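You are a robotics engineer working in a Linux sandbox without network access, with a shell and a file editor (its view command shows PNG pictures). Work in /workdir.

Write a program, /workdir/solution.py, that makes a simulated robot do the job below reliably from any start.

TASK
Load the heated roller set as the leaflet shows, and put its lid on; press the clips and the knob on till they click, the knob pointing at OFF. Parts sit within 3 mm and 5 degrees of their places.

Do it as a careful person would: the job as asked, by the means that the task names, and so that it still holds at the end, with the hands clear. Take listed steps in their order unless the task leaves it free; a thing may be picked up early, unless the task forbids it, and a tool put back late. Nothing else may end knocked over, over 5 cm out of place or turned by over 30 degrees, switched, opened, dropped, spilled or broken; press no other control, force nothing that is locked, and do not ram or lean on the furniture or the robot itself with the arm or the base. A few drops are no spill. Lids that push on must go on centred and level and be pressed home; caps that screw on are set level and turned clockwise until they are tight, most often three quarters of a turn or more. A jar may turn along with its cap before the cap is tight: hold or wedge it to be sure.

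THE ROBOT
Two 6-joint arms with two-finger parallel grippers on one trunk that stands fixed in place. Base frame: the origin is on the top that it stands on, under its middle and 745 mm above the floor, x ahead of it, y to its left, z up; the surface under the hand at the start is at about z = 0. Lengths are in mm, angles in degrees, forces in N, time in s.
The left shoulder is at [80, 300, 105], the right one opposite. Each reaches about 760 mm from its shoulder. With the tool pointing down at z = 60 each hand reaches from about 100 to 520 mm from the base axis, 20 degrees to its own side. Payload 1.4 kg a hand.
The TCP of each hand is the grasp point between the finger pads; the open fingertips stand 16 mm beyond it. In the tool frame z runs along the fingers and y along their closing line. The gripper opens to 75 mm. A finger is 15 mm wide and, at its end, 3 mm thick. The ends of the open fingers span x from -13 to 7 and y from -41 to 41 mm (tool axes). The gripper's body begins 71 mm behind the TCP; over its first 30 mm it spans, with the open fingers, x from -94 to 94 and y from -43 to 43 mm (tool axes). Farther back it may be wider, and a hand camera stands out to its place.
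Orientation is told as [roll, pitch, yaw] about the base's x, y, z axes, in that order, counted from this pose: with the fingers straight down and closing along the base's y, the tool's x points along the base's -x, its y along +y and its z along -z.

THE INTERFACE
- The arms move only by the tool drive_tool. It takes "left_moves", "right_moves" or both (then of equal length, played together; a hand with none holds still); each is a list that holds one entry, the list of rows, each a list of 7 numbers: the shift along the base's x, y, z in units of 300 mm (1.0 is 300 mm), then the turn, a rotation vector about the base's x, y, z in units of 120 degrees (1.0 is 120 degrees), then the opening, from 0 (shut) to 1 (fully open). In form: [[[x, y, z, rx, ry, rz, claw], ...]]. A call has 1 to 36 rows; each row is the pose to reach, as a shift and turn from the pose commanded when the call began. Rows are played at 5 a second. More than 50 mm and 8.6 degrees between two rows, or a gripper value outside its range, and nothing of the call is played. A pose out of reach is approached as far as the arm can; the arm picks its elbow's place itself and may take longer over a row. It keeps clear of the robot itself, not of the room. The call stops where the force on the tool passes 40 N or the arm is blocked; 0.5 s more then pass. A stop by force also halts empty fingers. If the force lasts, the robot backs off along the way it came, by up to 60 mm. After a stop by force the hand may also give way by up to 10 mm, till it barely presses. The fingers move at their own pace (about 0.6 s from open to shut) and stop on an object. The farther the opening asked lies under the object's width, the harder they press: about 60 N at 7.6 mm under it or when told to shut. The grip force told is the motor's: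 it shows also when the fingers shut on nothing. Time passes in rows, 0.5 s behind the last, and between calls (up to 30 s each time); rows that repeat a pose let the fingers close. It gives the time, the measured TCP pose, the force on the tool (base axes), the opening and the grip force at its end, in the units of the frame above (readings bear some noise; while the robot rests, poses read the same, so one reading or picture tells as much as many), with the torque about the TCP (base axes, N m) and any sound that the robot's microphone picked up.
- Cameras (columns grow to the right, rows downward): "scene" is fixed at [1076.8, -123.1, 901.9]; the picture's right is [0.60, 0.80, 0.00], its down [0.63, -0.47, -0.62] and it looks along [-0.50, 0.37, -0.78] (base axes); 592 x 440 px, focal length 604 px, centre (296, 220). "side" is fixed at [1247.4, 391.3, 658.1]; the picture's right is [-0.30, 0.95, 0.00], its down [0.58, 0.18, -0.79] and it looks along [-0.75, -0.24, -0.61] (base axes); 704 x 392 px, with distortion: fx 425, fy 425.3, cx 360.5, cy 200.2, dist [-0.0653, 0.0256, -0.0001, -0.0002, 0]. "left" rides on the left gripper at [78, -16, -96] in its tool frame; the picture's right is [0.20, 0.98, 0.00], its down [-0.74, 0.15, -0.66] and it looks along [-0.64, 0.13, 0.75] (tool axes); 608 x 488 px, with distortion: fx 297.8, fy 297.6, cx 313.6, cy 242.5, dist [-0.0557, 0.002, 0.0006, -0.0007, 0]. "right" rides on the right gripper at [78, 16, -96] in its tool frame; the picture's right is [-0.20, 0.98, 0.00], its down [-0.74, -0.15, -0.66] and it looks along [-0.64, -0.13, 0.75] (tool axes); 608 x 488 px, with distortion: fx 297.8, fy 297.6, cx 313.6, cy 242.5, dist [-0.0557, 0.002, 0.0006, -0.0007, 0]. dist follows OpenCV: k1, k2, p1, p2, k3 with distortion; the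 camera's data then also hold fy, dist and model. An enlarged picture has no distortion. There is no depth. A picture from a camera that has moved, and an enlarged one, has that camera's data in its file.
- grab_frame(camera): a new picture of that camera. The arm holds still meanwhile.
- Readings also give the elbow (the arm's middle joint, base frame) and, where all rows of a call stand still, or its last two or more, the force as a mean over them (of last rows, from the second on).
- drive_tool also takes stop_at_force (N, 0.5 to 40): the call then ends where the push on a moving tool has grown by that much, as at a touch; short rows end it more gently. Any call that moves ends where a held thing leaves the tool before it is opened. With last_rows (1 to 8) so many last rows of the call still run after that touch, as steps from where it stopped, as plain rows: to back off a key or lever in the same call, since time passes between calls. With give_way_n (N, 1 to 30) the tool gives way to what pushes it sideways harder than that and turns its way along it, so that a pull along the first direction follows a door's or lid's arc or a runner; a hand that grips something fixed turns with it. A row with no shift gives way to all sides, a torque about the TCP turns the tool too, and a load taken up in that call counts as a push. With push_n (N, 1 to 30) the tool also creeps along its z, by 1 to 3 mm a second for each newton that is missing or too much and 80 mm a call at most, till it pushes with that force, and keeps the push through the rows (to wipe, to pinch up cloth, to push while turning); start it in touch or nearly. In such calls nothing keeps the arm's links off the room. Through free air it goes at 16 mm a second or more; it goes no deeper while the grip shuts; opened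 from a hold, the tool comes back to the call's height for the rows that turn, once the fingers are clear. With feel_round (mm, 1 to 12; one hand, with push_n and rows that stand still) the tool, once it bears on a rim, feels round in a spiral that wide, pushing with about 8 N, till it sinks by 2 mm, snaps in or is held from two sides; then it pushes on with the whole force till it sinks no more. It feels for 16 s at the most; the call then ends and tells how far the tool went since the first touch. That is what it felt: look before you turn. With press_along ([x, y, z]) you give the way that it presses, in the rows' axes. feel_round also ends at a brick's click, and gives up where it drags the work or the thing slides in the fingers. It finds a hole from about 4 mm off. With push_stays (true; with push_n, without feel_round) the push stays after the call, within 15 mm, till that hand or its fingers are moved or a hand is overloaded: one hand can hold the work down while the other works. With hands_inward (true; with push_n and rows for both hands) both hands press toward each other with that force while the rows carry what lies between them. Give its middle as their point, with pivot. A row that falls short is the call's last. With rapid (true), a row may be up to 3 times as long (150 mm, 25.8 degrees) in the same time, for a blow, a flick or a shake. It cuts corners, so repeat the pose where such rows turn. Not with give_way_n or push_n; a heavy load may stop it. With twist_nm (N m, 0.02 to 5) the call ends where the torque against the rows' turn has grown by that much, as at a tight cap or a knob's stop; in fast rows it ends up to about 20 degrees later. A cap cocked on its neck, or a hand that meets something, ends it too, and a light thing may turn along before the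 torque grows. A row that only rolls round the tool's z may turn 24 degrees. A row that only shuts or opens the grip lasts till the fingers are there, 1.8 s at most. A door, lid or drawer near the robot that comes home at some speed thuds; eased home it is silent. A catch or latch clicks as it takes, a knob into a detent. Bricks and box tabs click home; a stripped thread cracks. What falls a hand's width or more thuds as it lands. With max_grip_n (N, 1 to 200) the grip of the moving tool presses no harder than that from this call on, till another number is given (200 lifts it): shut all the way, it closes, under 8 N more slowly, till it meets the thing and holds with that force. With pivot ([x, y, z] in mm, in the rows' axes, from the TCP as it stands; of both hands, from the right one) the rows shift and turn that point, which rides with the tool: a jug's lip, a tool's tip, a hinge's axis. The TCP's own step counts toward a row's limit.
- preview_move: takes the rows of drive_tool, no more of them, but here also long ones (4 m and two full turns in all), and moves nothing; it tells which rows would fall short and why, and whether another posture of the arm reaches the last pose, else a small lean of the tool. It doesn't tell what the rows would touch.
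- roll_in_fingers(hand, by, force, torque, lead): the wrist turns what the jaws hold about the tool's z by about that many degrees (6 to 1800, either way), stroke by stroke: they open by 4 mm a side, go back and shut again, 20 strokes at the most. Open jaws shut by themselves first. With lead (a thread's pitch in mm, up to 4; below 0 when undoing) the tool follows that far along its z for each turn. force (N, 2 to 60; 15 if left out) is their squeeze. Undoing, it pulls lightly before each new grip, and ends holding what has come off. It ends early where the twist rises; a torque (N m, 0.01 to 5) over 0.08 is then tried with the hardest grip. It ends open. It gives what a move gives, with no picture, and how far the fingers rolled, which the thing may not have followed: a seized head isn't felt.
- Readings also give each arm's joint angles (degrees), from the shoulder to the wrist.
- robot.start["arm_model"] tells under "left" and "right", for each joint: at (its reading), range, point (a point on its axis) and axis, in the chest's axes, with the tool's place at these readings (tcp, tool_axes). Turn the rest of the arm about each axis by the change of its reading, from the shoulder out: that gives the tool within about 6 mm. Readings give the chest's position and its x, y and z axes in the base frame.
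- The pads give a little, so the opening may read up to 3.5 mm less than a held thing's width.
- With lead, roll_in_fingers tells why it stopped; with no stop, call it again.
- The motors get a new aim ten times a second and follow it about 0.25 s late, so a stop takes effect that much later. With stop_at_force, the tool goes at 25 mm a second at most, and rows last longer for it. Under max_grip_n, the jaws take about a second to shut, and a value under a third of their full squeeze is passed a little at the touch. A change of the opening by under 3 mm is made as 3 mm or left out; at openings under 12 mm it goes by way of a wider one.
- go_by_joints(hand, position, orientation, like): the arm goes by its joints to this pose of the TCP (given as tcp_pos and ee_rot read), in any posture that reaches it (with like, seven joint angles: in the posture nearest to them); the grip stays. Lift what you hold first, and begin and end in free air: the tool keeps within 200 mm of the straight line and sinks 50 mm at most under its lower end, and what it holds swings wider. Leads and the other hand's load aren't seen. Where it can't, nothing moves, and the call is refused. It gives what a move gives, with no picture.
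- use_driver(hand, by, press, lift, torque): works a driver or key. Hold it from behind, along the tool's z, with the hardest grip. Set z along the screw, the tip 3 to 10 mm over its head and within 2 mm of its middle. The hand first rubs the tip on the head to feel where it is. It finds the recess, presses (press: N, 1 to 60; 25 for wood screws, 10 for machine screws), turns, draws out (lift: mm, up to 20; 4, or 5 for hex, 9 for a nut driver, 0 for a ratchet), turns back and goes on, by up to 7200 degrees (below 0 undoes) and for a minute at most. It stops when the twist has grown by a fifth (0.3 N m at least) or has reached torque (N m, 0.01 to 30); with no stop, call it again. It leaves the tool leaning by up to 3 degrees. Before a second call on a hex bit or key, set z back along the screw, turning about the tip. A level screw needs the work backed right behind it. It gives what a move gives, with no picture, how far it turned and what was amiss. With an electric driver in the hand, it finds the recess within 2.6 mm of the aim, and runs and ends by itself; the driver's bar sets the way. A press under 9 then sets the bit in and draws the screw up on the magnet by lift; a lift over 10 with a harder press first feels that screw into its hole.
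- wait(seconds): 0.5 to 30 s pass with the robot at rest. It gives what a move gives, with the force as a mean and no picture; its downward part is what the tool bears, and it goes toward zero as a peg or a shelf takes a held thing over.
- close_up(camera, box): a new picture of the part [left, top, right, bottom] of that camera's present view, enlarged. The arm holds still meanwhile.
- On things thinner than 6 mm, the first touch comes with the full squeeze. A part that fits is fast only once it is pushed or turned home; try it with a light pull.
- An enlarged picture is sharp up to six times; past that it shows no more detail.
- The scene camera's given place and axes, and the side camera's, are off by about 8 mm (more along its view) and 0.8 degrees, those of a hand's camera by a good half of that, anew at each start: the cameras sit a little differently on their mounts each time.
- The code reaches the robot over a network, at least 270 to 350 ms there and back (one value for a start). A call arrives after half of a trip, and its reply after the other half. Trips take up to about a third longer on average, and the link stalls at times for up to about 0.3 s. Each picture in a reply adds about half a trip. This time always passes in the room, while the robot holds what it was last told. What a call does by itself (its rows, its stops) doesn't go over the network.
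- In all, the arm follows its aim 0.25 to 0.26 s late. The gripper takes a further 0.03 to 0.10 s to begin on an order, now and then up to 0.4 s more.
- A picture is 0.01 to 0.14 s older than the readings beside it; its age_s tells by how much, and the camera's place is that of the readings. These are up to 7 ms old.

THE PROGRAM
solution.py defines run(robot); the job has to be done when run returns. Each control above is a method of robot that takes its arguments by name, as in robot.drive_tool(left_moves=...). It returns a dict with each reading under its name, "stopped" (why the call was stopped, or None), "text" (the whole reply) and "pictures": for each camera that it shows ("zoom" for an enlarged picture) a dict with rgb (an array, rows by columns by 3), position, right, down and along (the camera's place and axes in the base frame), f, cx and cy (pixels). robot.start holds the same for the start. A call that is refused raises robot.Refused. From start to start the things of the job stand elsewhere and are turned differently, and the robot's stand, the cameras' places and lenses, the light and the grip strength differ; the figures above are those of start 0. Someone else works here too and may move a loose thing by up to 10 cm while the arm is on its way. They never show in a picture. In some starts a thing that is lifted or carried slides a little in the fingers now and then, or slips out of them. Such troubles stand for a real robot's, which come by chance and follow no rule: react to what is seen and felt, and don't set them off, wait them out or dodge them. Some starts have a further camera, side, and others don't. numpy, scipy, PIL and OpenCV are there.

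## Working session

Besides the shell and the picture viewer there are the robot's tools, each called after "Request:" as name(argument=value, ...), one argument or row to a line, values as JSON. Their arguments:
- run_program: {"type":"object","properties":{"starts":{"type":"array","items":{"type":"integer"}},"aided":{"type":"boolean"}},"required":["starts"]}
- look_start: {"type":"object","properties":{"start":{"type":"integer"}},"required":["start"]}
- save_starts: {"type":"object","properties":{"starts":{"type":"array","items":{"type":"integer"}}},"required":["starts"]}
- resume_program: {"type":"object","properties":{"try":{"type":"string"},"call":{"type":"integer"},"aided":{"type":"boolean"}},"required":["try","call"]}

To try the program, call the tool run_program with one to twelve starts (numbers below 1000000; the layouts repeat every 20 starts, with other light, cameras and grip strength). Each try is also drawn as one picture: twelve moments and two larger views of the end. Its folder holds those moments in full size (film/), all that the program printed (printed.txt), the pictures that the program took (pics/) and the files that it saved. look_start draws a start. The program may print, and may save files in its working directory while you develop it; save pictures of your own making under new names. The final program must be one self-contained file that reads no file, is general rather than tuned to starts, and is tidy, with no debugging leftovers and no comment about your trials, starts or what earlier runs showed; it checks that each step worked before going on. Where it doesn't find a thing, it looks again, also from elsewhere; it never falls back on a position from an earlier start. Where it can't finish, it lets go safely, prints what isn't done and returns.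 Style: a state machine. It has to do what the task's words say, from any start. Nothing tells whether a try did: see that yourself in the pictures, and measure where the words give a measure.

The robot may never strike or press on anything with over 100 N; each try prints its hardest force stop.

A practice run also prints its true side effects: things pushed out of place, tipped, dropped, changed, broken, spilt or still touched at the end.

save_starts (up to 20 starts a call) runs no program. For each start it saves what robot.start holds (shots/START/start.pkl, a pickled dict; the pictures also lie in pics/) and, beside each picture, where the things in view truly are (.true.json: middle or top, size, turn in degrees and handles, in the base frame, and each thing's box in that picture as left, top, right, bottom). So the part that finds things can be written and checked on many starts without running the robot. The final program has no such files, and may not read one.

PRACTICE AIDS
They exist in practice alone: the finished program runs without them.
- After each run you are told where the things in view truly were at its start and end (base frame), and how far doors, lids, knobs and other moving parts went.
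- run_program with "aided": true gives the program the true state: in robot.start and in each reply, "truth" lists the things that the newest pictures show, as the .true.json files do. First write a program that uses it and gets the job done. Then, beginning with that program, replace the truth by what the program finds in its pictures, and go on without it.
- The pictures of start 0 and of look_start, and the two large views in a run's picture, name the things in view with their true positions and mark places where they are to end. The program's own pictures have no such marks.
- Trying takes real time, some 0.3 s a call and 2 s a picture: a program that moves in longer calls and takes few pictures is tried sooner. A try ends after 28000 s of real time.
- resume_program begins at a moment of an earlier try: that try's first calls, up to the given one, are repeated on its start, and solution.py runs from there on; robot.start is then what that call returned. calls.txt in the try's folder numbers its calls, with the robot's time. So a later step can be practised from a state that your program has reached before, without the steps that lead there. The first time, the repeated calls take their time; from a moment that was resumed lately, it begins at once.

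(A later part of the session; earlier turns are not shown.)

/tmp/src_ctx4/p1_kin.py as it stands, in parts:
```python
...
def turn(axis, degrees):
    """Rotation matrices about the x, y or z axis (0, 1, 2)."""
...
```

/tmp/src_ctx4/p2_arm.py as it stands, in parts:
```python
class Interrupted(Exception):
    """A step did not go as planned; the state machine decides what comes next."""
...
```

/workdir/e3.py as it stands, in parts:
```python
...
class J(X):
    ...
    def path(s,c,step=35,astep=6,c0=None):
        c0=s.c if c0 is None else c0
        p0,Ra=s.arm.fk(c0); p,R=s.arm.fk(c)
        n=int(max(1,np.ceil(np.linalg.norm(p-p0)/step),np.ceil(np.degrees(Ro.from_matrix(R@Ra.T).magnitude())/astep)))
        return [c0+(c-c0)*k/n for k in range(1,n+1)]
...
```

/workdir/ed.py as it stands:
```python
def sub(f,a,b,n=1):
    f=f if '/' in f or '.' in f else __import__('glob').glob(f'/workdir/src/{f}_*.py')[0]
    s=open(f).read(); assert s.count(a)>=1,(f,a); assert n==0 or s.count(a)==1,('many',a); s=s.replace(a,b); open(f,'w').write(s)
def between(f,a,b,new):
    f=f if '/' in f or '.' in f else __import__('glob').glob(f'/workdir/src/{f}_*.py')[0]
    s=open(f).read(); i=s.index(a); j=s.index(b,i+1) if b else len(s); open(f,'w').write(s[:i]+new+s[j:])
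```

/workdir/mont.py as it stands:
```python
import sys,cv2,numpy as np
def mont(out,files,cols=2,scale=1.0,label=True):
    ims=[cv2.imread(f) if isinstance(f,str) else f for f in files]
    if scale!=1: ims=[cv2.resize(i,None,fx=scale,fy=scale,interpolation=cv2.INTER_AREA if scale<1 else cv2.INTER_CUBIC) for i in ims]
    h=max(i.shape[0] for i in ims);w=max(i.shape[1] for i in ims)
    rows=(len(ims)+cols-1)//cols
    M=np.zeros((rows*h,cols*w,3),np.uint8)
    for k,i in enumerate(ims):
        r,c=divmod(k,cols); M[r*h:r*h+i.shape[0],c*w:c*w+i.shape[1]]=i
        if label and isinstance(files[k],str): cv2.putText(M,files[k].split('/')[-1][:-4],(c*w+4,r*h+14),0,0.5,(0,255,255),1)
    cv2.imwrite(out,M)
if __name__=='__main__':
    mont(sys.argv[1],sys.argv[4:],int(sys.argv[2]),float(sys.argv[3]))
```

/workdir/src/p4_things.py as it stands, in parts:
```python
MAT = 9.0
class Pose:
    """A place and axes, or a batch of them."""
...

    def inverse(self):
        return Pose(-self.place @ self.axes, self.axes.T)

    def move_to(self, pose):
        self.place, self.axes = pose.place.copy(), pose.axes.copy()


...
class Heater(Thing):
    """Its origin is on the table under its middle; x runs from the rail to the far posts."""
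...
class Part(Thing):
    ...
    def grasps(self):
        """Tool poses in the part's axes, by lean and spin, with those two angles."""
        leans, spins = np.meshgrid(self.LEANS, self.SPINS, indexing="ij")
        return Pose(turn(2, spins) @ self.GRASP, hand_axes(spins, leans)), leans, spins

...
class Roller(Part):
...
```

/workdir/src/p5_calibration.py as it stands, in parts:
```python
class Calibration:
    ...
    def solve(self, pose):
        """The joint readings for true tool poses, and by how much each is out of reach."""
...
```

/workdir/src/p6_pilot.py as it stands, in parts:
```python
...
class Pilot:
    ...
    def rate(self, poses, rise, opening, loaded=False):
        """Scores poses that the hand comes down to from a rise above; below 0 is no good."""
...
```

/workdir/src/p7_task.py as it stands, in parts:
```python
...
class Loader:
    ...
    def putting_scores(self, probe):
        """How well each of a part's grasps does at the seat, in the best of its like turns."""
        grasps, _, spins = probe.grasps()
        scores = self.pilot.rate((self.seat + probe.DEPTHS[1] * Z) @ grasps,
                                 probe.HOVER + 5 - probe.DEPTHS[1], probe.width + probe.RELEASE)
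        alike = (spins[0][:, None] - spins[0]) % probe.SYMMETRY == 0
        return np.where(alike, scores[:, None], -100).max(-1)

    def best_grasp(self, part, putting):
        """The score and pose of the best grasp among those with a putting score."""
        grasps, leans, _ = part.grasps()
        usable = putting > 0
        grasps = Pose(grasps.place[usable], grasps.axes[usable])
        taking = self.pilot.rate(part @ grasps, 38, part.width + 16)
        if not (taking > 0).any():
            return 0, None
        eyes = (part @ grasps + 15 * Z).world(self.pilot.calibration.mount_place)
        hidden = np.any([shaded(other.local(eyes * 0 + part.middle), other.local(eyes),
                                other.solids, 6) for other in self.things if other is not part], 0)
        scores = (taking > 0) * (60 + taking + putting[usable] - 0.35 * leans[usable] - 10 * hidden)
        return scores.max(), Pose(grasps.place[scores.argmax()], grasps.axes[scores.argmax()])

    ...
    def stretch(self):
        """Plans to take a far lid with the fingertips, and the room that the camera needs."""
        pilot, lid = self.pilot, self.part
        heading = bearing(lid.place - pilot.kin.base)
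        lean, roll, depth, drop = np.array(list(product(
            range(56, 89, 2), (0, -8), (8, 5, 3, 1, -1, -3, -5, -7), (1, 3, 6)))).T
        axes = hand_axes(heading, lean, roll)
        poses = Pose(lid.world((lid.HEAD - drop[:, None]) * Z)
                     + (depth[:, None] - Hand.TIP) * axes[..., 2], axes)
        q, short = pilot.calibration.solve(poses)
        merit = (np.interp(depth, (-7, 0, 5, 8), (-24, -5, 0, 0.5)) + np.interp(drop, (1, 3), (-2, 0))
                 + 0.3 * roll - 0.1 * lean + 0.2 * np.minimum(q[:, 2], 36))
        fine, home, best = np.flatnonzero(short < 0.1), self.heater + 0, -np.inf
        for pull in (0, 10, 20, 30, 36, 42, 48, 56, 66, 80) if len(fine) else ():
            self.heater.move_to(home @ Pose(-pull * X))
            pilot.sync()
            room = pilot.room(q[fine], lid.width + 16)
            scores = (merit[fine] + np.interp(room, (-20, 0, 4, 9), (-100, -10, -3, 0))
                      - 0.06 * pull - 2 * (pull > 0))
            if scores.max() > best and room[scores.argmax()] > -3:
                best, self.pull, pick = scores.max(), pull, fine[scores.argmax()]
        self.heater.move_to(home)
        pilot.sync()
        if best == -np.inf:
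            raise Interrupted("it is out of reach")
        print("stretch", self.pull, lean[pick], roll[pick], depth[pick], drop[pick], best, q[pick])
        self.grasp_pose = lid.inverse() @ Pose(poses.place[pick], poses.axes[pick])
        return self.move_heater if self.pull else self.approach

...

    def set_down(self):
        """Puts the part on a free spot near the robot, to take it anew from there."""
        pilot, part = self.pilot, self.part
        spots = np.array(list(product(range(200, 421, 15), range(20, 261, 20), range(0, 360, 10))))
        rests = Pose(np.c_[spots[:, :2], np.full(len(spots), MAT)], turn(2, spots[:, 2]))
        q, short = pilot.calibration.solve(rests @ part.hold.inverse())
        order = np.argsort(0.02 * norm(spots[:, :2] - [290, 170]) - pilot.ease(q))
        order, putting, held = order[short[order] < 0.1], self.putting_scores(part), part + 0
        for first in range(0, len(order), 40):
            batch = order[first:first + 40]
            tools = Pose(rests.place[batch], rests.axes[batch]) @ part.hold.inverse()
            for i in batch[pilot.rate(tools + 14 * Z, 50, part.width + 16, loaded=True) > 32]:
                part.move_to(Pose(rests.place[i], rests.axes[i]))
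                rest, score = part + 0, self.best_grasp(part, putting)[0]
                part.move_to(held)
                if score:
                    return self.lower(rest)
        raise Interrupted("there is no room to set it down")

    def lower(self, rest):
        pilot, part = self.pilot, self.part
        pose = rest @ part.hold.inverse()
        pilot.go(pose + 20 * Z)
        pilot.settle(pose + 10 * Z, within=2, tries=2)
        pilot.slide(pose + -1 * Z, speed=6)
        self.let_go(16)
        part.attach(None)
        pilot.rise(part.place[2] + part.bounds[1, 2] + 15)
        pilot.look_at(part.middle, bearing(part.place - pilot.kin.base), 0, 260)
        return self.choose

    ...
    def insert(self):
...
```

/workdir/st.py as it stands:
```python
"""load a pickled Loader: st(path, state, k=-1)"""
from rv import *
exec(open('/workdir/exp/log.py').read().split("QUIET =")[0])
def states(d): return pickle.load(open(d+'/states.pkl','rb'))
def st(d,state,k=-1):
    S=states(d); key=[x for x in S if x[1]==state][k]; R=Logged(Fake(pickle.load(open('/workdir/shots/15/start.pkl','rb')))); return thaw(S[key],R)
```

```bash
cd /workdir && cat sim.py; cat rv.py ms.py rp.py; cat exp/e9.py; cat shots/15/pics/*scene.true.json 2>/dev/null | head -c 3000; ls shots shots/15 shots/15/*
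```

```text
"""rough offline mock: python3 sim.py START [exp files]"""
from rp import *
COL=[(120,70,170),(235,100,140),(50,170,165)]
class Refused(Exception): pass
class Sim:
    Refused=Refused
    def __init__(s,n):
        s.start=pickle.load(open(f'/workdir/shots/{n}/start.pkl','rb')); s.rng=np.random.default_rng(n); s.t=0; s.pics=0; s.calls=0
        s.arm=Arm(s); s.kin=s.arm.kin; s.q=s.arm.q.copy(); s.aim=s.q.copy(); s.cmd=Pose(*s.kin.pose(s.q)); s.width=75.
        s.H=Heater(); s.C=Calibration(s.kin,s.start,s.H); sd=np.sqrt(np.diag(s.C.cov)); sd[24:30]=0; s.C.x=s.C.x+0.7*sd*s.rng.normal(size=36)
        T=[t for f in glob.glob(f'/workdir/shots/{n}/pics/*.true.json') for t in json.load(open(f))['things']]
        h=[t for t in T if 'heater' in t['name']][0]; s.C.x[33:]=[*h['centre'][:2],wrap(h['yaw']-180)]; s.H.move_to(Pose([*h['centre'][:2],0],turn(2,wrap(h['yaw']-180))))
        s.parts=[]; s.H.place[0]+=float(os.environ.get('DX',0)); s.C.x[33]=s.H.place[0]
        def add(p,x,y,a=0): p.move_to(s.H@Pose([x,y,MAT],turn(2,a))); s.parts.append(p)
        for i in range(3):
            for j in range(4): add(Roller((i+j)%3),-205-66*i,-58+66*j)
        for i in range(4): add(Clip(),-60+60*i,145,(-5,6,-8,5)[i])
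        add(Knob(),-125,145,-40)
        if 'Lid' in globals(): add(Lid(),275,40,90)
        s.hand=Hand(); s.held=None; s.fixed=False; s.push=0; s.sound=''; s.worst=99
    def true(s):
        s.load=s.kin.weight(s.q)-Arm.STIFFNESS*(s.aim-s.q); s.hand.move_to(s.C.tool(s.q,s.load))
        if s.held and s.fixed:
            d=(s.hand@s.held.hold).place-s.held.place; d[2]=0
            if isinstance(s.held,Roller):
                for t in [s.H]+[t for t in s.parts if t.place[2]>45]: t.place=t.place+d
                s.C.x[33:35]+=d[:2]
        elif s.held: s.held.move_to(s.hand@s.held.hold)
    def step(s,aim,lag=True):
        s.aim,aim=aim,aim-s.push-(Arm.LAG_ROWS*(aim-s.aim) if lag else 0); g=Arm.FRICTION_PER_LOAD*abs(s.kin.weight(s.q)); q=np.clip(s.q,aim-Arm.FRICTION[0]-g,aim+Arm.FRICTION[1]+g)
        s.q=q+(abs(q-s.q)>.03)*np.minimum(Arm.SCATTER*.5,abs(q-s.q))*s.rng.normal(size=6); s.true()
        sp=s.hand.spheres(s.width); P=s.hand.world(sp[:,:3])
        for t in [s.H]+s.parts:
            if t is not s.held:
                d=(t.distances(P)-sp[:,3]).min()
                if d<-1 and d<s.worst-1: print('   SIM touch',getattr(t,'name','heater'),t.place,round(d,1),'call',s.calls); s.worst=d
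    def rep(s):
        s.calls+=1; d={k:v for k,v in s.start.items() if k!='pictures'}; p,R=s.kin.pose(s.q); s.worst=99
        d.update({'left_tcp_pos':list(np.round(p,1)),'left_joint angles':list(np.round(np.insert(s.q,2,0),1)),'time':s.t,'text':'','heard':s.sound,'left_gripper_width':s.width,'stopped':None}); s.sound=''; return d
    def grip(s,w):
        if s.held and w>s.width+1:
            p=s.held; s.held=None; l=s.H.local(p.place); seats=np.vstack([Heater.POSTS.reshape(-1,3),Heater.SLOTS,Heater.SPINDLE,[38,0,51]]); k=norm((seats-l)[:,:2]).argmin()
            print('   SIM released',p.name,'off',l-seats[k],'tilt %.1f'%np.degrees(np.arccos(p.axes[2,2])),'yaw %.1f'%bearing(s.H.axes.T@p.axes[:,0]),'t %.0f'%s.t)
            if norm((seats[k]-l)[:2])<4: p.move_to(s.H@Pose(seats[k]))
            else: p.move_to(Pose(p.place*[1,1,0]+MAT*Z,turn(2,bearing(p.axes[:,0]))))
        if not s.held and w<s.width:
            for p in s.parts:
                if p.distances(s.hand.world([[0,0,k] for k in (0,5,10,15)])).min()<0 and w<p.width:
                    s.held=p; s.fixed=p.place[2]>45 and not isinstance(p,Lid); p.attach(s.hand); y=p.hold.world([0,0,p.GRASP[2]])[1]; p.hold.place[1]-=y; print('   SIM grasp',p.name,s.H.local(p.place),'side %.1f'%y,'lean %.0f'%np.degrees(np.arccos(-s.hand.axes[2,2])),'heading %.0f'%bearing(s.hand.axes[:,2]))
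        s.width=max(w,s.held.width-1.5 if s.held else 0)
    def drive_tool(s,left_moves,**k):
        r=np.array(left_moves[0]); assert 1<=len(r)<=36; pr=np.zeros(7); c0=s.cmd
        for w in r:
            assert norm(w[:3]-pr[:3])*300<=50 and norm(spin_of(spin(w[3:6]*120)@spin(pr[3:6]*120).T))<=8.6 and 0<=w[6]<=1; pr=w
            s.cmd=Pose(c0.place+w[:3]*300,spin(w[3:6]*120)@c0.axes); s.grip(w[6]*75); s.step(s.kin.solve(s.cmd.place,s.cmd.axes)[0])
        s.t+=len(r)*.2+.85; return s.rep()
    def go_by_joints(s,hand,position,orientation,**k):
        s.cmd=Pose(position,Rotation.from_euler('xyz',orientation,degrees=True).as_matrix()@turn(1,180)); s.step(s.kin.solve(s.cmd.place,s.cmd.axes)[0],False); s.t+=1.5; return s.rep()
    def wait(s,seconds): s.t+=seconds; return s.rep()
    def close_up(s,camera,box):
        s.true(); s.pics+=1; s.t+=.5; K=2
        F,CX,CY=(262.7,313.9,242.3) if box[2]-box[0]>600 else (lambda z:(297.8*z,(313.6-box[0])*z,(242.5-box[1])*z))(608/(box[2]-box[0]))
        v=View(dict(rgb=np.zeros((486*K,608*K,3)),f=F*K,cx=CX*K,cy=CY*K),s.q,s.load,s.width); s.C.place_view(v); im=np.full((486*K,608*K,3),(130,133,140),np.uint8)
        def hull(P,c):
            P=np.array(P,float).reshape(-1,3); z=(P-v.place)@v.axes[:,2]
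            if z.max()<12: return
            if z.min()<10:
                a,b=P[z>=10],P[z<10]; za,zb=z[z>=10],z[z<10]; P=np.vstack([a,(a[:,None]+(b-a[:,None])*((za[:,None]-10)/(za[:,None]-zb))[...,None]).reshape(-1,3)])
            cv2.fillConvexPoly(im,cv2.convexHull(np.int32(np.round(v.pixels(P)*4))),tuple(int(x) for x in c),shift=2)
        def cyl(t,c,r,z0,z1,col): hull(t.world(np.vstack([circle(np.array([c[0],c[1],z]),r,40,0)[:,:3] for z in (z0,z1)])),col)
        def bx(t,x,y,z,col): hull(t.world(np.array(list(product(x,y,z)))),col)
        bx(s.H,(-155,155),(-95,95),(9,51),(225,220,205)); bx(s.H,(-70,146),(-83,83),(51,51),(160,162,170)); cyl(s.H,Heater.SPINDLE,8.3,51.4,51.4,(90,90,95)); items=[]
        for size in range(3):
            for p in Heater.POSTS[size]:
                cyl(s.H,p,Heater.RING_RADII[size],51.2,51.2,COL[size])
                if not any(norm(t.place-s.H.world(p))<1 for t in s.parts): items.append((s.H.world(p),lambda p=p,size=size:cyl(s.H,p,Heater.POST_RADII[size],51,95,(190,185,180))))
        def draw(t):
            if isinstance(t,Roller):
                c=np.array(COL[t.colour]); cyl(t,(0,0),t.radius,0,4,c*.7); cyl(t,(0,0),t.radius-1.2,4,58,c*.7); cyl(t,(0,0),t.radius,58,62,c*.7)
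                if t.local(v.place)[2]>62: cyl(t,(0,0),t.radius,62,62,c); cyl(t,(0,0),3,62,62,(250,250,250))
            elif isinstance(t,Clip):
                for k in (-1,1):
                    for pc in ([(5,0),(10.4,0),(10.4,9),(8.5,17),(3.2,17),(3.2,4)],[(8.5,17),(8.25,36),(6,36),(2,22.4),(2,17.5)],[(-2,17.5),(2,17.5),(2,22.4),(-2,22.4)]): hull(t.world([[x*k,y,z] for x,z in pc for y in (-12,12)]),(30,30,32))
            elif isinstance(t,Knob): cyl(t,(0,0),13.2,0,16.8,(60,60,62)); bx(t,(1.3,13),(-1.3,1.3),(16.8,16.8),(230,230,230))
            else:
                old=im.copy(); hx,hy=t.bounds[1,:2]; bx(t,(-hx,hx),(-hy,hy),(0,72),(150,110,190)); im[:]=cv2.addWeighted(old,.6,im,.4,0); cyl(t,(0,0),11,72,90,(90,50,130)); cyl(t,(0,0),13.8,90,95.5,(110,65,160))
        items+=[(t.place,lambda t=t:draw(t)) for t in s.parts]
        for _,f in sorted(items,key=lambda i:-norm((i[0]-v.place)[:2])): f()
        for o in s.hand.outlines(s.width): hull(o,(45,43,42))
        im=cv2.resize(im,(608,486),interpolation=cv2.INTER_AREA); im=np.clip(im+s.rng.normal(0,2,im.shape),0,255).astype(np.uint8); cv2.imwrite('/tmp/dry/%03d.png'%s.pics,im[:,:,::-1])
        p,R=s.kin.pose(s.q); A=R@s.C.mount_axes; s.calls+=1
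        return dict(stopped=None,text='',pictures=dict(zoom=dict(rgb=im,f=F,cx=CX,cy=CY,position=list(p+R@s.C.mount_place),right=A[:,0],down=A[:,1],along=A[:,2])))
_follow=Arm.follow
def follow(self,path,push=0*Z,learn=False):
    s=getattr(self.robot,'r',self.robot)
    if push[2]<-20: s.sound='snap'
    keep=self.payload; self.payload=0; r=_follow(self,path,0*Z,learn); self.payload=keep; return r
Arm.follow=follow
if __name__=='__main__':
    os.makedirs('/tmp/dry',exist_ok=True); sim=Sim(int(sys.argv[1]))
    for f in sys.argv[2:]: exec(compile(open(f).read(),f,'exec'))
    if os.environ.get('SKIP'):
        n=int(os.environ['SKIP']); _init=Loader.calibrate
        def init(self):
            _init(self); done=self.jobs[:n]; del self.jobs[:n]
            for j in done:
                p=j.make(); p.move_to(self.heater@j.seat); p.attach(self.heater); self.things.append(p)
                t=[t for t in sim.parts if t.name==j.name and t.place[2]<20][0]; t.move_to(sim.H@j.seat)
            return self.search
        Loader.calibrate=init
    os.chdir('/tmp/dry'); t0=time.process_time(); run(sim); print('sim time %.0f pics %d calls %d cpu %.0f'%(sim.t,sim.pics,sim.calls,time.process_time()-t0))
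"""rebuild the views of a logged run: rv(run) -> {call: View (with .things, .truth)}"""
from ms import *
def rv(run,only=None):
    Lg=pickle.load(open(f'/workdir/runs/{run}/log.pkl','rb')); st=dict(Lg[0]); f0=f'/workdir/runs/{run}/pics/000_left.png'
    st['pictures']={'left':pic(f0 if os.path.exists(f0) else '/workdir/shots/15/pics/000_left.png')}
    fs=sorted(glob.glob(f'/workdir/runs/{run}/pics/*zoom.png')); calls=[(i,l) for i,l in enumerate(Lg) if l['call']=='close_up']; out={}; kin=Kinematics(st)
    for f,(i,l) in zip(fs,calls):
        if 'x' not in l or (only is not None and i not in only): continue
        v=View(pic(f),l['q'],l['load'],l['width']); H=Heater(); C=Calibration(kin,st,H); C.x=l['x'].copy(); C.cov=l['cov'].astype(float); C.place_view(v); hand=Hand(); hand.move_to(v.tool); v.mask(hand.outlines(v.width))
        v.f=f; v.C=C; v.H=H; v.hand=hand; v.things=[]; v.truth=l.get('truth')
        for n,c,p,a,car in l['things']:
            if n=='Heater': v.things.append(H); continue
            t=Roller(c) if n=='Roller' else globals()[n](); t.move_to(Pose(p,a)); t.car=car; v.things.append(t)
        out[i]=v
    return out
def show(v,z=1,gain=1.2,things=None,crop=None):
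    im=wire(v,[],z,gain); m=cv2.resize(v.free,None,fx=z,fy=z,interpolation=cv2.INTER_NEAREST); cs,_=cv2.findContours(m.astype(np.uint8),cv2.RETR_LIST,cv2.CHAIN_APPROX_SIMPLE); cv2.drawContours(im,cs,-1,(0,160,0),1)
    for t in things or v.things:
        e=t.seen_edges(v,v.things)
        if len(e): paint(v,e[:,:3],z,(0,255,255),im)
    cv2.putText(im,v.f[-12:-9],(4,14),0,.5,(0,0,255),1)
    return im if crop is None else im[int(crop[1]*z):int(crop[3]*z),int(crop[0]*z):int(crop[2]*z)]
if __name__=='__main__':
    ims=[]
    for a in sys.argv[3:]:
        run,ks=a.split(':'); ks=[int(k) for k in ks.split(',')]; V=rv(run,ks); ims+=[show(V[k],crop=(0,0,608,int(sys.argv[2]))) for k in ks]
    mont('/workdir/v/a.png',ims,int(sys.argv[1]))
from rp import *
def loadV(run):
    out={}
    for d in pickle.load(open(f'/tmp/V_{run}.pkl','rb')):
        v=View.__new__(View); v.__dict__=d; out[int(v.f[-12:-9])]=v
    return out
def tri(V,obs):
    A=np.zeros((3,3));b=np.zeros(3)
    for k,u in obs.items():
        v=V[k]; r=v.rays(np.array(u,float)); r/=norm(r); P=np.eye(3)-np.outer(r,r); A+=P; b+=P@v.place
    p=np.linalg.solve(A,b); return p,[float(np.round(norm(V[k].pixels(p)-u),1)) for k,u in obs.items()]
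def on(v,u,axis,val):
    r=v.rays(np.array(u,float)); return v.place+r*(val-v.place[axis])/r[axis]
def wire(v,lines,z=1,gain=1,crop=None,col=(0,255,255),im=None):
    if im is None: im=cv2.resize(np.clip(255*(v.rgb[:,:,::-1]/255)**(1/gain),0,255).astype(np.uint8),None,fx=z,fy=z,interpolation=cv2.INTER_CUBIC)
    for l in lines:
        l=np.array(l,float)
        if ((l-v.place)@v.axes[:,2]).min()<5: continue
        u=(v.pixels(l)+.5)*z-.5
        if abs(u).max()<5000: cv2.polylines(im,[np.round(u*8).astype(np.int32)],False,col,1,cv2.LINE_AA,3)
    if crop is not None: im=im[int(crop[1]*z):int(crop[3]*z),int(crop[0]*z):int(crop[2]*z)]
    return im
def prism(profile,axis,lo,hi):
    P=np.array(profile,float); a=np.insert(P,axis,lo,1); b=np.insert(P,axis,hi,1)
    return [np.vstack([a,a[:1]]),np.vstack([b,b[:1]])]+[[p,q] for p,q in zip(a,b)]
def ring(c,r,n=40): t=np.linspace(0,2*np.pi,n); return np.array(c)+r*np.c_[np.cos(t),np.sin(t),0*t]
def around(v,p,half,z,lines=[],gain=1):
    u=v.pixels(np.array(p,float)); h=half*v.focal/((np.array(p)-v.place)@v.axes[:,2]); s=z/(2*h)
    w=View.__new__(View); w.__dict__=dict(v.__dict__); w.focal=v.focal*s; w.centre=(v.centre-u)*s+z/2
    w.rgb=cv2.warpAffine(v.rgb,np.array([[s,0,z/2-u[0]*s],[0,s,z/2-u[1]*s]]),(z,z),flags=cv2.INTER_CUBIC).clip(0,255); return w
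"""replay helpers"""
import glob,pickle,json,sys,os,time
for f in sorted(glob.glob('/workdir/src/p*.py')): exec(compile(open(f).read(),f,'exec'))
from mont import mont
np.set_printoptions(precision=2,suppress=True,linewidth=200)
class Fake:
    Refused=Exception
    def __init__(s,start): s.start=start
def pic(f):
    d=json.load(open(f[:-4]+'.json')); d['rgb']=cv2.imread(f)[:,:,::-1].copy(); return d
def load(run):
    Lg=pickle.load(open(f'/workdir/runs/{run}/log.pkl','rb')); st=dict(Lg[0]); st['pictures']={'left':pic(f'/workdir/runs/{run}/pics/000_left.png')}
    fs=sorted(glob.glob(f'/workdir/runs/{run}/pics/*zoom.png')); calls=[(i,l) for i,l in enumerate(Lg) if l['call']=='close_up']
    return Fake(st),[(f,dict(l,n=i)) for f,(i,l) in zip(fs,calls)]
def paint(v,pts,z=1,col=(0,255,255),im=None,box=None):
    if im is None: im=cv2.resize(v.rgb[:,:,::-1].astype(np.uint8),None,fx=z,fy=z,interpolation=cv2.INTER_CUBIC)
    for u in v.pixels(np.array(pts,float).reshape(-1,3)):
        if abs(u).max()<3000: cv2.circle(im,tuple(np.round(((u+.5)*z-.5)*8).astype(int).tolist()),6,col,-1,cv2.LINE_AA,3)
    return im

RESUME = ('022_start19', 448, 'release')
def zoom(L, view, p, r):
    u = (view.pixels(p) - view.centre) * 297.8 / view.focal + [313, 242]
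    L.pilot.robot.close_up(camera='left', box=[int(u[0] - r), int(u[1] - r * .8), int(u[0] + r), int(u[1] + r * .8)])
def script(L, state):
    pilot, R, part = L.pilot, L.pilot.robot, L.part
    L.arm.read(R.wait(seconds=0.5)); L.arm.aim_known = False; L.arm.aim = L.arm.q; L.things.remove(part); L.arm.opening = 75; pilot.sync()
    view = pilot.look_at(np.array([320, 230, 20]), -20, 5, 230)
    dark = cv2.blur((view.rgb.max(2) < 0.6 * np.median(view.rgb[100:250, 200:400].max(2))) * view.free, (15, 15)); dark[:, :120] = 0; dark[:, 500:] = 0; dark[260:] = 0
    u = np.array(np.unravel_index(dark.argmax(), dark.shape)[::-1], float); r = view.rays(u); p = view.place + r * (22 - view.place[2]) / r[2]; print(u, p)
    for h, l in ((-120, 20), (-70, 20), (-20, 20), (40, 20), (90, 20)):
        view = pilot.look_at(p, h, l, 150); zoom(L, view, p, 70)
{"time_s": 0.0, "things": [{"name": "roller heater", "centre": [550.0, 142.0, 53.0], "size": [310.0, 190.0, 87.0], "yaw": 180.0, "tilt": 0, "foot_top_z": [9.0, 96.0], "box": [254, 203, 396, 332]}, {"name": "large roller", "centre": [345.0, 282.0, 40.0], "size": [33.0, 33.0, 62.0], "yaw": -180.0, "tilt": 0, "foot_top_z": [9.0, 71.0], "box": [214, 277, 232, 307]}, {"name": "large roller", "centre": [279.0, 216.0, 40.0], "size": [33.0, 33.0, 62.0], "yaw": 180.0, "tilt": 0, "foot_top_z": [9.0, 71.0], "box": [218, 312, 237, 343]}, {"name": "large roller", "centre": [213.0, 150.0, 40.0], "size": [33.0, 33.0, 62.0], "yaw": 180.0, "tilt": 0, "foot_top_z": [9.0, 71.0], "box": [222, 350, 242, 382]}, {"name": "roller lid", "centre": [825.0, 182.0, 57.0], "size": [214.0, 162.0, 96.0], "yaw": -90.0, "tilt": 0, "foot_top_z": [9.0, 105.0], "box": [320, 146, 424, 230]}, {"name": "large roller", "centre": [345.0, 84.0, 40.0], "size": [33.0, 33.0, 62.0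], "yaw": 180.0, "tilt": 0, "foot_top_z": [9.0, 71.0], "box": [289, 319, 306, 350]}, {"name": "medium roller", "centre": [279.0, 282.0, 40.0], "size": [27.0, 27.0, 62.0], "yaw": -180.0, "tilt": 0, "foot_top_z": [9.0, 71.0], "box": [195, 299, 211, 327]}, {"name": "medium roller", "centre": [213.0, 216.0, 40.0], "size": [27.0, 27.0, 62.0], "yaw": 180.0, "tilt": 0, "foot_top_z": [9.0, 71.0], "box": [198, 335, 215, 364]}, {"name": "medium roller", "centre": [345.0, 150.0, 40.0], "size": [27.0, 27.0, 62.0], "yaw": 180.0, "tilt": 0, "foot_top_z": [9.0, 71.0], "box": [265, 306, 279, 334]}, {"name": "medium roller", "centre": [279.0, 84.0, 40.0], "size": [27.0, 27.0, 62.0], "yaw": 180.0, "tilt": 0, "foot_top_z": [9.0, 71.0], "box": [272, 344, 287, 373]}, {"name": "small roller", "centre": [213.0, 282.0, 40.0], "size": [21.0, 21.0, 62.0], "yaw": -180.0, "tilt": 0, "foot_top_z": [9.0, 71.0], "box": [175, 321, 190, 347]}, {"name": "small roller", "centre": [345.0, 216.0, 40.0], "size": [21.0, 21.0, 62.0], "yaw": 180.0, "tilt": 0, "foot_top_z": [9.0, 71.0], "box": [241, 293, 253, 319]}, {"name": "small roller", "centre": [279.0, 150.0, 40.0], "size": [21.0, 21.0, 62.0], "yaw": 180.0, "tilt": 0, "foot_top_z": [9.0, 71.0], "box": [246, 329, 259, 355]}, {"name": "small roller", "centre": [213.0, 84.0, 40.0], "size": [21.0, 21.0, 62.0], "yaw": 180.0, "tilt": 0, "foot_top_z": [9.0, 71.0], "box": [253, 369, 266, 396]}, {"name": "roller clip", "centre": [670.0, 287.0, 27.0], "size": [21.0, 24.0, 36.0], "yaw": -175.0, "tilt": 0, "foot_top_z": [9.0, 45.0], "box": [298, 201, 310, 219]}, {"name": "roller clip", "centre": [610.0, 287.0, 27.0], "size": [21.0, 24.0, 36.0], "yaw": 172.0, "tilt": 0, "foot_top_z": [9.0, 45.0], "box": [284, 215, 297, 233]}]}shots/15/start.pkl

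shots:
0
1
10
11
12
13
14
15
16
17
18
19
2
3
4
5
6
7
8
9

shots/15:
pics
start.pkl

shots/15/pics:
000_left.json
000_left.png
000_left.true.json
000_right.json
000_right.png
000_right.true.json
000_scene.json
000_scene.png
000_scene.true.json
000_side.json
000_side.png
000_side.true.json
```

View /workdir/start0/pics/000_scene.png

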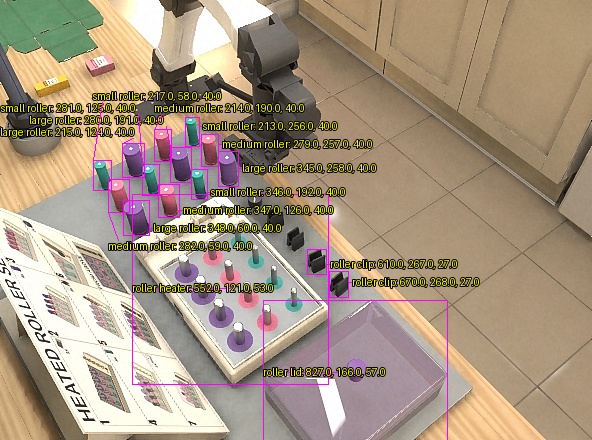

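```bash
cd /workdir && time SKIP=17 python3 sim.py 15 exp/log.py > /tmp/o.txt; tail -32 /tmp/o.txt; cat > /tmp/t1.py <<'E'
import sys; sys.path.insert(0,'/workdir')
from st import *
L=st('/tmp/dry','set_down',0); P=L.pilot; part=L.part
print(P.kin.limits, P.kin.links, P.kin.tool, P.kin.shoulder, P.kin.base, L.heater.place, part.hold.place)
spots = np.array(list(product(range(200, 761, 15), range(-40, 341, 20), range(0, 360, 10))))
rests = Pose(np.c_[spots[:, :2], np.full(len(spots), MAT)], turn(2, spots[:, 2]))
q, short = P.calibration.solve(rests @ part.hold.inverse()+14*Z)
ok=np.flatnonzero(short<.1); print(len(ok))
room=np.concatenate([P.room(q[ok[i:i+200]],44) for i in range(0,len(ok),200)])
for i,r in zip(ok,room):
    if r>10: print(spots[i],q[i],round(r))
E
python3 /tmp/t1.py | head -90
```

```text
  look #37   0.0 0.0 0.0 at [797.2 186.1 166. ] lean 82 heading -9
  look #39   0.0 0.0 0.0 at [809.3 182.9 106.1] lean 82 heading -9
[39 73s] grasp
   SIM grasp lid [315.  39.   9.] side 0.7 lean 82 heading -9
[41 77s] carry
[41 77s] set_down
lid: there is no clear way
[41 77s] recover
[42 80s] carry
[42 80s] set_down
lid: there is no clear way
[42 80s] recover
[43 82s] carry
[43 82s] set_down
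lid: there is no clear way
[43 82s] recover
[44 84s] carry
[44 84s] set_down
lid: there is no clear way
[44 84s] recover
[45 86s] carry
[45 86s] set_down
lid: there is no clear way
[45 86s] recover
[46 87s] carry
[46 87s] set_down
lid: there is no clear way
[46 87s] recover
[47 89s] carry
[47 89s] set_down
lid: there is no clear way
sim time 89 pics 15 calls 47 cpu 32
[[-148.   173. ]
 [ -88.   118. ]
 [  16.7  175. ]
 [ -88.    88. ]
 [   2.   178. ]
 [-118.   118. ]] [264.1 252.2  74. ] [ 44.    0.1 166.3] [ 20.  -0. 105.] [ 60.2 300.1   0. ] [510.3 142.3   0. ] [93.2  0.1 29.6]
9026
[200 -40   0] [ 45.  -11.1 152.7 -37.2  35.7 -11.9] 21
[200 -20   0] [ 41.4 -15.  155.  -34.2  32.2 -13.6] 21
[200 -20  60] [ 87.7 -19.4 157.8 -34.4 137.   10. ] 12
[200 -20 350] [ 38.2  -8.8 147.6 -24.4  19.7 -23.3] 14
[200   0   0] [ 37.3 -18.9 156.8 -30.2  28.3 -15.8] 21
[200   0  50] [ 80.2 -32.3 164.9 -31.8 119.8   5.2] 11
[200   0  60] [ 87.5 -25.8 161.1 -31.4 136.7   9.9] 21
[200   0 350] [ 34.5 -12.  148.6 -17.2  16.4 -28.5] 19
[200  20   0] [ 32.8 -22.7 158.  -24.6  24.  -19. ] 21
[200  20  50] [ 78.9 -40.6 167.5 -26.2 118.5   4.9] 15
[200  20  60] [ 87.2 -33.1 164.2 -27.1 136.4   9.8] 21
[200  20  70] [ 92.5 -25.  158.6 -23.2 151.1  17.6] 16
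[200  20 340] [ 29.6   1.4 126.9  48.6   7.1 -86.9] 16
[200  20 350] [ 30.4 -14.7 148.3  -6.1  12.9 -36.8] 21
[200  40   0] [ 27.7 -26.2 158.4 -16.7  19.3 -24.1] 21
[200  40  40] [ 64.4 -54.5 170.7 -16.9  94.2   0.6] 10
[200  40  50] [ 77.3 -50.  169.6 -19.  116.9   4.6] 12
[200  40  60] [ 86.9 -41.4 166.7 -21.4 136.1   9.7] 19
[200  40  70] [ 92.8 -31.9 161.6 -19.  151.4  17.8] 21
[200  40 340] [  25.7    6.9  122.4   73.9    7.8 -113.1] 21
[200  40 350] [ 25.9 -15.6 145.5  11.9   9.6 -51.4] 21
[200  60   0] [ 22.2 -28.8 157.2  -4.5  14.4 -33. ] 21
[200  60  30] [ 44.2 -60.7 171.2 -10.4  64.4  -4.3] 11
[200  60  40] [ 59.7 -64.5 171.6  -7.8  89.6  -0.2] 10
[200  60  50] [ 75.  -60.4 170.9 -10.  114.7   4.1] 12
[200  60  60] [ 86.4 -50.9 168.7 -14.1 135.6   9.6] 16
[200  60  70] [ 93.1 -39.7 164.1 -13.5 151.7  18.1] 21
[200  60  80] [ 96.5 -28.5 155.3   0.7 163.6  35.7] 21
[200  60 350] [ 21.  -11.8 139.2  40.4   7.4 -77.6] 21
[200  80   0] [ 16.1 -28.3 152.9  16.7   9.9 -50.7] 21
[200  80  20] [ 24.6 -56.1 169.4  -8.1  35.3 -12.3] 16
[200  80  60] [ 85.7 -61.3 170.   -5.  135.    9.3] 16
[200  80  70] [ 93.6 -48.3 166.1  -6.5 152.2  18.4] 21
[200  80  80] [ 97.3 -34.8 157.5   6.7 164.2  37.6] 21
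[200  80  90] [ 98.3 -14.3 139.9  50.2 169.8  84.6] 12
[200  80 350] [  15.8   -2.9  132.5   72.6    7.9 -111.9] 21
[200 100   0] [  9.7 -19.5 144.1  52.1   7.4 -86.5] 21
[200 100  10] [ 10.9 -43.3 161.3   9.   13.4 -36.1] 21
[200 100  20] [ 15.3 -59.1 168.5   0.2  26.5 -17.5] 19
[200 100  70] [ 94.2 -57.6 167.3   2.1 152.8  18.9] 21
[200 100  80] [ 98.3 -41.5 159.1  14.2 165.   40.1] 21
[200 100  90] [ 99.3 -17.5 142.1  57.  169.9  90.3] 21
[200 120  10] [  2.8 -35.4 153.3  39.8   8.2 -67.2] 21
[200 120  20] [  5.2 -58.7 165.8  12.4  17.2 -28.1] 16
[200 120  80] [ 99.6 -48.  160.   23.6 166.   43.9] 21
[200 120  90] [100.5 -20.2 144.   65.  169.8  97.5] 21
[200 140  20] [ -5.2 -49.2 158.4  38.9   9.2 -57.4] 16
[200 140  80] [101.4 -53.5 159.8  35.4 167.2  50. ] 15
[200 140  90] [102.  -22.3 145.9  74.1 169.5 106.3] 21
[215  20  50] [ 73.5 -38.9 167.3 -28.2 113.1   3.8] 10
[215  20  60] [ 82.2 -32.4 164.3 -29.2 131.6   8.2] 20
[215  20  70] [ 88.1 -24.7 159.3 -26.6 147.   14.8] 21
[215  40  50] [ 71.1 -47.9 169.4 -21.5 110.8   3.4] 11
[215  40  60] [ 81.2 -40.6 166.9 -23.7 130.6   7.9] 18
[215  40  70] [ 87.9 -31.7 162.4 -22.8 146.7  14.6] 21
[215  40  80] [ 91.6 -23.  154.9 -12.7 159.5  27.1] 11
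[215  60  30] [ 39.3 -54.5 170.5 -15.5  59.6  -5.3] 11
[215  60  50] [ 67.9 -57.8 170.8 -13.1 107.7   2.8] 11
[215  60  60] [ 79.9 -49.9 169.  -16.7 129.3   7.6] 14
[215  60  70] [ 87.6 -39.6 165.  -17.7 146.5  14.5] 21
[215  60  80] [ 91.8 -29.4 157.9  -9.1 159.6  27.3] 21
[215  60 350] [ 19.7  -5.9 134.   48.8   7.2 -86.7] 12
[215  80  20] [ 21.9 -49.1 168.1 -12.8  32.8 -13.6] 17
[215  80  30] [ 31.4 -60.9 170.9  -8.5  51.8  -7.1] 11
[215  80  60] [ 78.1 -60.2 170.4  -8.  127.5   7.1] 14
[215  80  70] [ 87.3 -48.5 167.2 -11.  146.2  14.3] 21
[215  80  80] [ 92.  -36.4 160.6  -4.3 159.8  27.6] 21
[215  80  90] [ 93.9 -21.4 146.7  26.7 168.5  60.6] 17
[215 100  10] [  9.9 -37.2 159.    7.8  12.6 -38.7] 21
[215 100  20] [ 13.6 -51.8 167.3  -4.7  24.8 -18.8] 18
[215 100  30] [ 21.8 -65.7 170.7  -1.6  42.4  -9.7] 11
[215 100  70] [ 86.8 -58.3 168.6  -2.8 145.7  14. ] 21
[215 100  80] [ 92.3 -44.2 162.7   1.8 160.1  28.1] 21
[215 100  90] [ 94.3 -26.5 149.2  31.4 168.8  62.7] 21
[215 120  10] [  2.6 -30.2 151.   38.3   8.1 -68.7] 21
[215 120  20] [  4.6 -51.7 164.7   7.5  16.6 -29.1] 18
[215 120  80] [ 92.7 -52.5 164.2   9.2 160.4  28.7] 21
[215 120  90] [ 94.9 -31.7 151.3  37.3 169.   65.5] 21
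[215 140  10] [  -4.9  -13.8  142.    77.6    8.3 -115.3] 21
[215 140  20] [ -4.6 -44.7 157.9  32.1   9.6 -54.6] 18
[215 140  80] [ 93.2 -61.2 165.1  17.9 160.9  29.5] 13
[215 140  90] [ 95.7 -36.7 152.8  44.6 169.3  69.4] 21
[215 160  20] [ -13.6  -23.8  147.4   74.5    8.  -107.6] 18
real	0m32.553s
user	0m32.155s
sys	0m0.128s
Exception ignored on flushing sys.stdout:
BrokenPipeError: [Errno 32] Broken pipe
```

```bash
cd /workdir && python3 - <<'E'
from ed import *
between('p7','    def set_down(self):','    def lower(self','''    def rests(self):
        """Where the part may be set down: the lid across the rollers, all else on the bench."""
        if isinstance(self.part, Lid):
            place = Heater.LID_SEAT + [0, -6, Roller.HEIGHT]
            return self.heater @ Pose([place, place], turn(2, [90, -90]))
        spots = np.array(list(product(range(215, 381, 33), range(50, 300, 33), range(0, 360, 20))))
        return Pose(spots * [1, 1, 0] + MAT * Z, turn(2, spots[:, 2]))

    def set_down(self):
        """Puts the part down near the robot, to take it anew from there."""
        pilot, part, rests = self.pilot, self.part, self.rests()
        scores = pilot.rate(rests @ part.hold.inverse() + 14 * Z, 30, part.width + 16, loaded=True)
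        putting, held = self.putting_scores(part), part + 0
        for i in np.argsort(-scores)[:(scores > 0).sum()]:
            part.move_to(rests[i])
            score = self.best_grasp(part, putting)[0]
            part.move_to(held)
            if score:
                return self.lower(rests[i])
        raise Interrupted("there is no room to set it down")

''')
sub('p4','''    def inverse(self):''','''    def __getitem__(self, index):
        return Pose(self.place[index], self.axes[index])

    def inverse(self):''')
sub('p7','grasps = Pose(grasps.place[usable], grasps.axes[usable])','grasps = grasps[usable]')
sub('p7','Pose(grasps.place[scores.argmax()], grasps.axes[scores.argmax()])','grasps[scores.argmax()]')
sub('p7','Pose(poses.place[pick], poses.axes[pick])','poses[pick]')
E
time SKIP=17 python3 sim.py 15 exp/log.py > /tmp/o.txt; tail -42 /tmp/o.txt
```

```text
  look #93 due seen 78.0 1.0 0.3 at [456.8 289.  144.4] lean 10 heading -55
  look #95 due seen 105.0 1.0 1.2 at [577.9 305.4 131. ] lean 30 heading -40
  look #97   12.0 0.0 0.0 at [610.2 190.  167.6] lean 38 heading -10
  look #99 due seen 91.0 1.0 1.2 at [317.7 104.2 145.4] lean 0 heading -6
  look #101  seen 45.0 1.0 1.8 at [306.1 236.5 146.1] lean 0 heading -13
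  look #103  seen 25.0 1.0 0.4 at [226.  110.5 144.7] lean 0 heading 111
  look #105  seen 62.0 1.0 0.3 at [226.6 240.3 145.4] lean 0 heading -9
lid: none was found
[105 201s] recover
[107 205s] search
  look #109 due seen 93.0 0.98 0.5 at [365.   76.9 153.4] lean 32 heading -35
  look #111 due seen 88.0 0.99 0.4 at [436.6 294.6 137.1] lean 22 heading -35
  look #113 due seen 77.0 1.0 0.6 at [554.9 293.8 117.8] lean 42 heading -20
  look #115   14.0 0.0 0.0 at [645.8 182.6 135.3] lean 42 heading -4
  look #117  seen 29.0 0.93 1.3 at [302.9 111.9 143.2] lean 12 heading -35
  look #119  seen 59.0 0.95 0.6 at [292.9 242.4 142.8] lean 12 heading -35
  look #121  seen 37.0 1.0 1.1 at [214.4 121.5 143.3] lean 11 heading -55
  look #123   1.0 0.0 0.0 at [215.6 252.  142.3] lean 12 heading -55
lid: none was found
[123 235s] recover
[125 238s] search
  look #127 due seen 83.0 1.0 1.0 at [406.1  80.  130.4] lean 30 heading -55
  look #129 due seen 76.0 1.0 2.1 at [471.9 293.  108.7] lean 20 heading -84
  look #131 due seen 110.0 1.0 0.4 at [575.8 332.1 119.1] lean 40 heading -55
  look #133  seen 37.0 1.0 0.4 at [653.5 254.4 121.4] lean 48 heading -40
  look #135  seen 47.0 1.0 0.6 at [320.6 132.7 144.6] lean 10 heading -99
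  look #137 due seen 90.0 0.97 0.5 at [310.3 263.2 143.5] lean 10 heading -99
  look #139   0.0 0.0 0.0 at [237.9 134.5 142.8] lean 10 heading -121
  look #141  seen 56.0 1.0 0.4 at [232.4 263.4 144. ] lean 10 heading -104
lid: none was found
[141 270s] recover
[143 274s] search
  look #145 due seen 83.0 1.0 0.6 at [386.1  98.1 157.9] lean 28 heading -55
  look #147 due seen 85.0 0.99 0.3 at [456.1 289.3 144.5] lean 10 heading -55
  look #149 due seen 101.0 1.0 1.7 at [576.9 305.5 130.7] lean 30 heading -40
  look #151   12.0 0.0 0.0 at [610.2 191.2 166.4] lean 38 heading -10
  look #153 due seen 86.0 1.0 2.0 at [317.1 105.2 144.8] lean 0 heading 169
  look #155  seen 42.0 1.0 0.8 at [306.5 235.9 145.8] lean 0 heading 51
  look #157  seen 26.0 1.0 0.4 at [226.7 109.2 146.4] lean 0 heading -37
  look #159  seen 59.0 1.0 0.4 at [226.5 240.8 144.4] lean 0 heading 142
lid: none was found
sim time 305 pics 65 calls 159 cpu 152
real	2m32.683s
user	2m32.707s
sys	0m0.156s
```

```bash
cd /workdir && sed -n 18,64p /tmp/o.txt
```

```text
  look #24 due seen 100.0 1.0 0.9 at [510.6 141.2 135.4] lean 26 heading 0
   SIM grasp medium roller [-40.    0.   51.2] side -0.4 lean 26 heading 0
   SIM released medium roller off [0. 0. 0.] tilt 0.0 yaw 0.0 t 58
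  look #35 due seen 87.0 1.0 0.1 at [504.2 148.2 156.7] lean 23 heading -25
[35 64s] choose
[35 64s] stretch
stretch 0 82 0 1 3 -9.271699195169399 [ 8.8 76.5 23.5 -1.8 89.  -0.7]
[35 64s] approach
  look #37   0.0 0.0 0.0 at [797.2 186.1 166. ] lean 82 heading -9
  look #39   0.0 0.0 0.0 at [809.3 182.9 106.1] lean 82 heading -9
[39 73s] grasp
   SIM grasp lid [315.  39.   9.] side 0.7 lean 82 heading -9
[41 77s] carry
[41 77s] set_down
   SIM released lid off [-0.6 -5.7 59.5] tilt 0.9 yaw 90.2 t 88
  look #49   7.0 0.0 0.0 at [445.5 152.3 262.2] lean 40 heading -19
[49 96s] choose
[49 96s] approach
  look #51   0.0 0.0 0.0 at [548.1 136.9 270.1] lean 48 heading -20
    fit lid [547.6 137.  110.8] 0.00 1.22 moved [0. 0. 0.]
lid: things are not where they were
[51 99s] recover
[53 103s] search
  look #55 due seen 89.0 0.99 0.8 at [362.7  77.3 151.6] lean 32 heading -35
  look #57 due seen 86.0 0.98 0.8 at [437.  295.1 137.8] lean 22 heading -35
  look #59 due seen 77.0 1.0 1.0 at [554.5 293.6 116.8] lean 42 heading -20
  look #61   13.0 0.0 0.0 at [645.9 181.4 136. ] lean 42 heading -4
  look #63  seen 42.0 0.93 1.8 at [302.  112.6 142.5] lean 12 heading -35
  look #65  seen 45.0 0.91 0.5 at [293.7 242.8 142.9] lean 12 heading -34
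  look #67  seen 40.0 0.98 0.7 at [214.3 121.6 143.4] lean 12 heading -55
  look #69   0.0 0.0 0.0 at [215.1 252.2 142.5] lean 12 heading -55
lid: none was found
[69 132s] recover
[71 135s] search
  look #73 due seen 83.0 1.0 0.5 at [405.4  80.1 129.1] lean 30 heading -55
  look #75 due seen 74.0 1.0 1.7 at [472.4 295.2 109.4] lean 20 heading -84
  look #77 due seen 113.0 1.0 1.0 at [575.5 333.8 118.2] lean 40 heading -55
  look #79  seen 36.0 1.0 0.3 at [655.4 254.1 120.4] lean 48 heading -40
  look #81  seen 46.0 1.0 1.1 at [320.  132.5 143.1] lean 10 heading -100
  look #83 due seen 92.0 0.97 2.2 at [309.7 263.5 143.1] lean 10 heading -100
  look #85   0.0 0.0 0.0 at [237.7 134.9 143.3] lean 10 heading -121
  look #87  seen 56.0 1.0 0.7 at [232.3 263.8 143.7] lean 10 heading -104
lid: none was found
[87 168s] recover
[89 171s] search
  look #91 due seen 88.0 1.0 1.0 at [373.2  79.4 158.4] lean 28 heading -40
  look #93 due seen 78.0 1.0 0.3 at [456.8 289.  144.4] lean 10 heading -55
```

```bash
cd /workdir && python3 - <<'E'
from ed import *
sub('sim.py',"else: p.move_to(Pose(p.place*[1,1,0]+MAT*Z,","else: p.move_to(Pose(p.place*[1,1,0]+(113.2 if isinstance(p,Lid) and l[2]>100 else MAT)*Z,")
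E
time SKIP=17 python3 sim.py 15 exp/log.py > /tmp/o.txt; sed -n 28,70p /tmp/o.txt
```

```text
Still running in the background as job /tmp/bash_jobs.1000/4fcd4dcc1a31 (pid 6144).
```

```bash
cd /workdir; cat /tmp/bash_jobs.1000/4fcd4dcc1a31/rc 2>/dev/null; cat /tmp/bash_jobs.1000/4fcd4dcc1a31/stdout 2>/dev/null | head -60; ps aux | grep sim.py | head -3; wc -l /tmp/o.txt; sed -n 28,70p /tmp/o.txt
```

```text
agent     6330  0.0  0.0   4320  2652 ?        S    14:10   0:00 grep sim.py
16987 /tmp/o.txt
[39 73s] grasp
   SIM grasp lid [315.  39.   9.] side 0.7 lean 82 heading -9
[41 77s] carry
[41 77s] set_down
   SIM released lid off [-0.6 -5.7 59.5] tilt 0.9 yaw 90.2 t 88
  look #49   7.0 0.0 0.0 at [445.5 152.3 262.2] lean 40 heading -19
[49 96s] choose
[49 96s] approach
  look #51   0.0 0.0 0.0 at [548.1 136.9 270.1] lean 48 heading -20
  look #53   0.0 0.0 0.0 at [548.3 137.  205.9] lean 47 heading -20
[53 103s] grasp
   SIM grasp lid [ 37.4  -5.7 113.2] side -0.5 lean 47 heading -20
[55 107s] carry
[55 107s] set_down
   SIM released lid off [ 1.3 -6.4 61.3] tilt 0.2 yaw 90.4 t 115
  look #63   7.0 0.0 0.0 at [448.1 151.4 263.9] lean 40 heading -19
[63 121s] choose
[63 121s] approach
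  look #65   0.0 0.0 0.0 at [550.9 136.7 268.9] lean 48 heading -20
  look #67   0.0 0.0 0.0 at [550.2 136.  207.5] lean 48 heading -20
[67 128s] grasp
   SIM grasp lid [ 39.3  -6.4 113.2] side -0.1 lean 48 heading -20
[69 132s] carry
[69 132s] set_down
   SIM released lid off [ 0.4 -6.  61.3] tilt 0.1 yaw 90.3 t 140
  look #77   7.0 0.0 0.0 at [447.8 152.  263.8] lean 40 heading -18
[77 146s] choose
[77 146s] approach
  look #79   0.0 0.0 0.0 at [549.  136.7 271.1] lean 48 heading -20
  look #81   0.0 0.0 0.0 at [550.  136.2 207.4] lean 48 heading -20
[81 153s] grasp
   SIM grasp lid [ 38.4  -6.  113.2] side -0.2 lean 48 heading -20
[83 157s] carry
[83 157s] set_down
   SIM released lid off [-0.1 -5.9 62.4] tilt 0.2 yaw 90.2 t 165
  look #91   7.0 0.0 0.0 at [446.8 152.1 265.2] lean 40 heading -18
[91 172s] choose
[91 172s] approach
  look #93   0.0 0.0 0.0 at [547.9 136.  272.8] lean 48 heading -20
  look #95   0.0 0.0 0.0 at [549.  135.8 207.5] lean 48 heading -20
[95 178s] grasp
   SIM grasp lid [ 37.9  -5.9 113.2] side 0.5 lean 48 heading -20
[97 182s] carry
```

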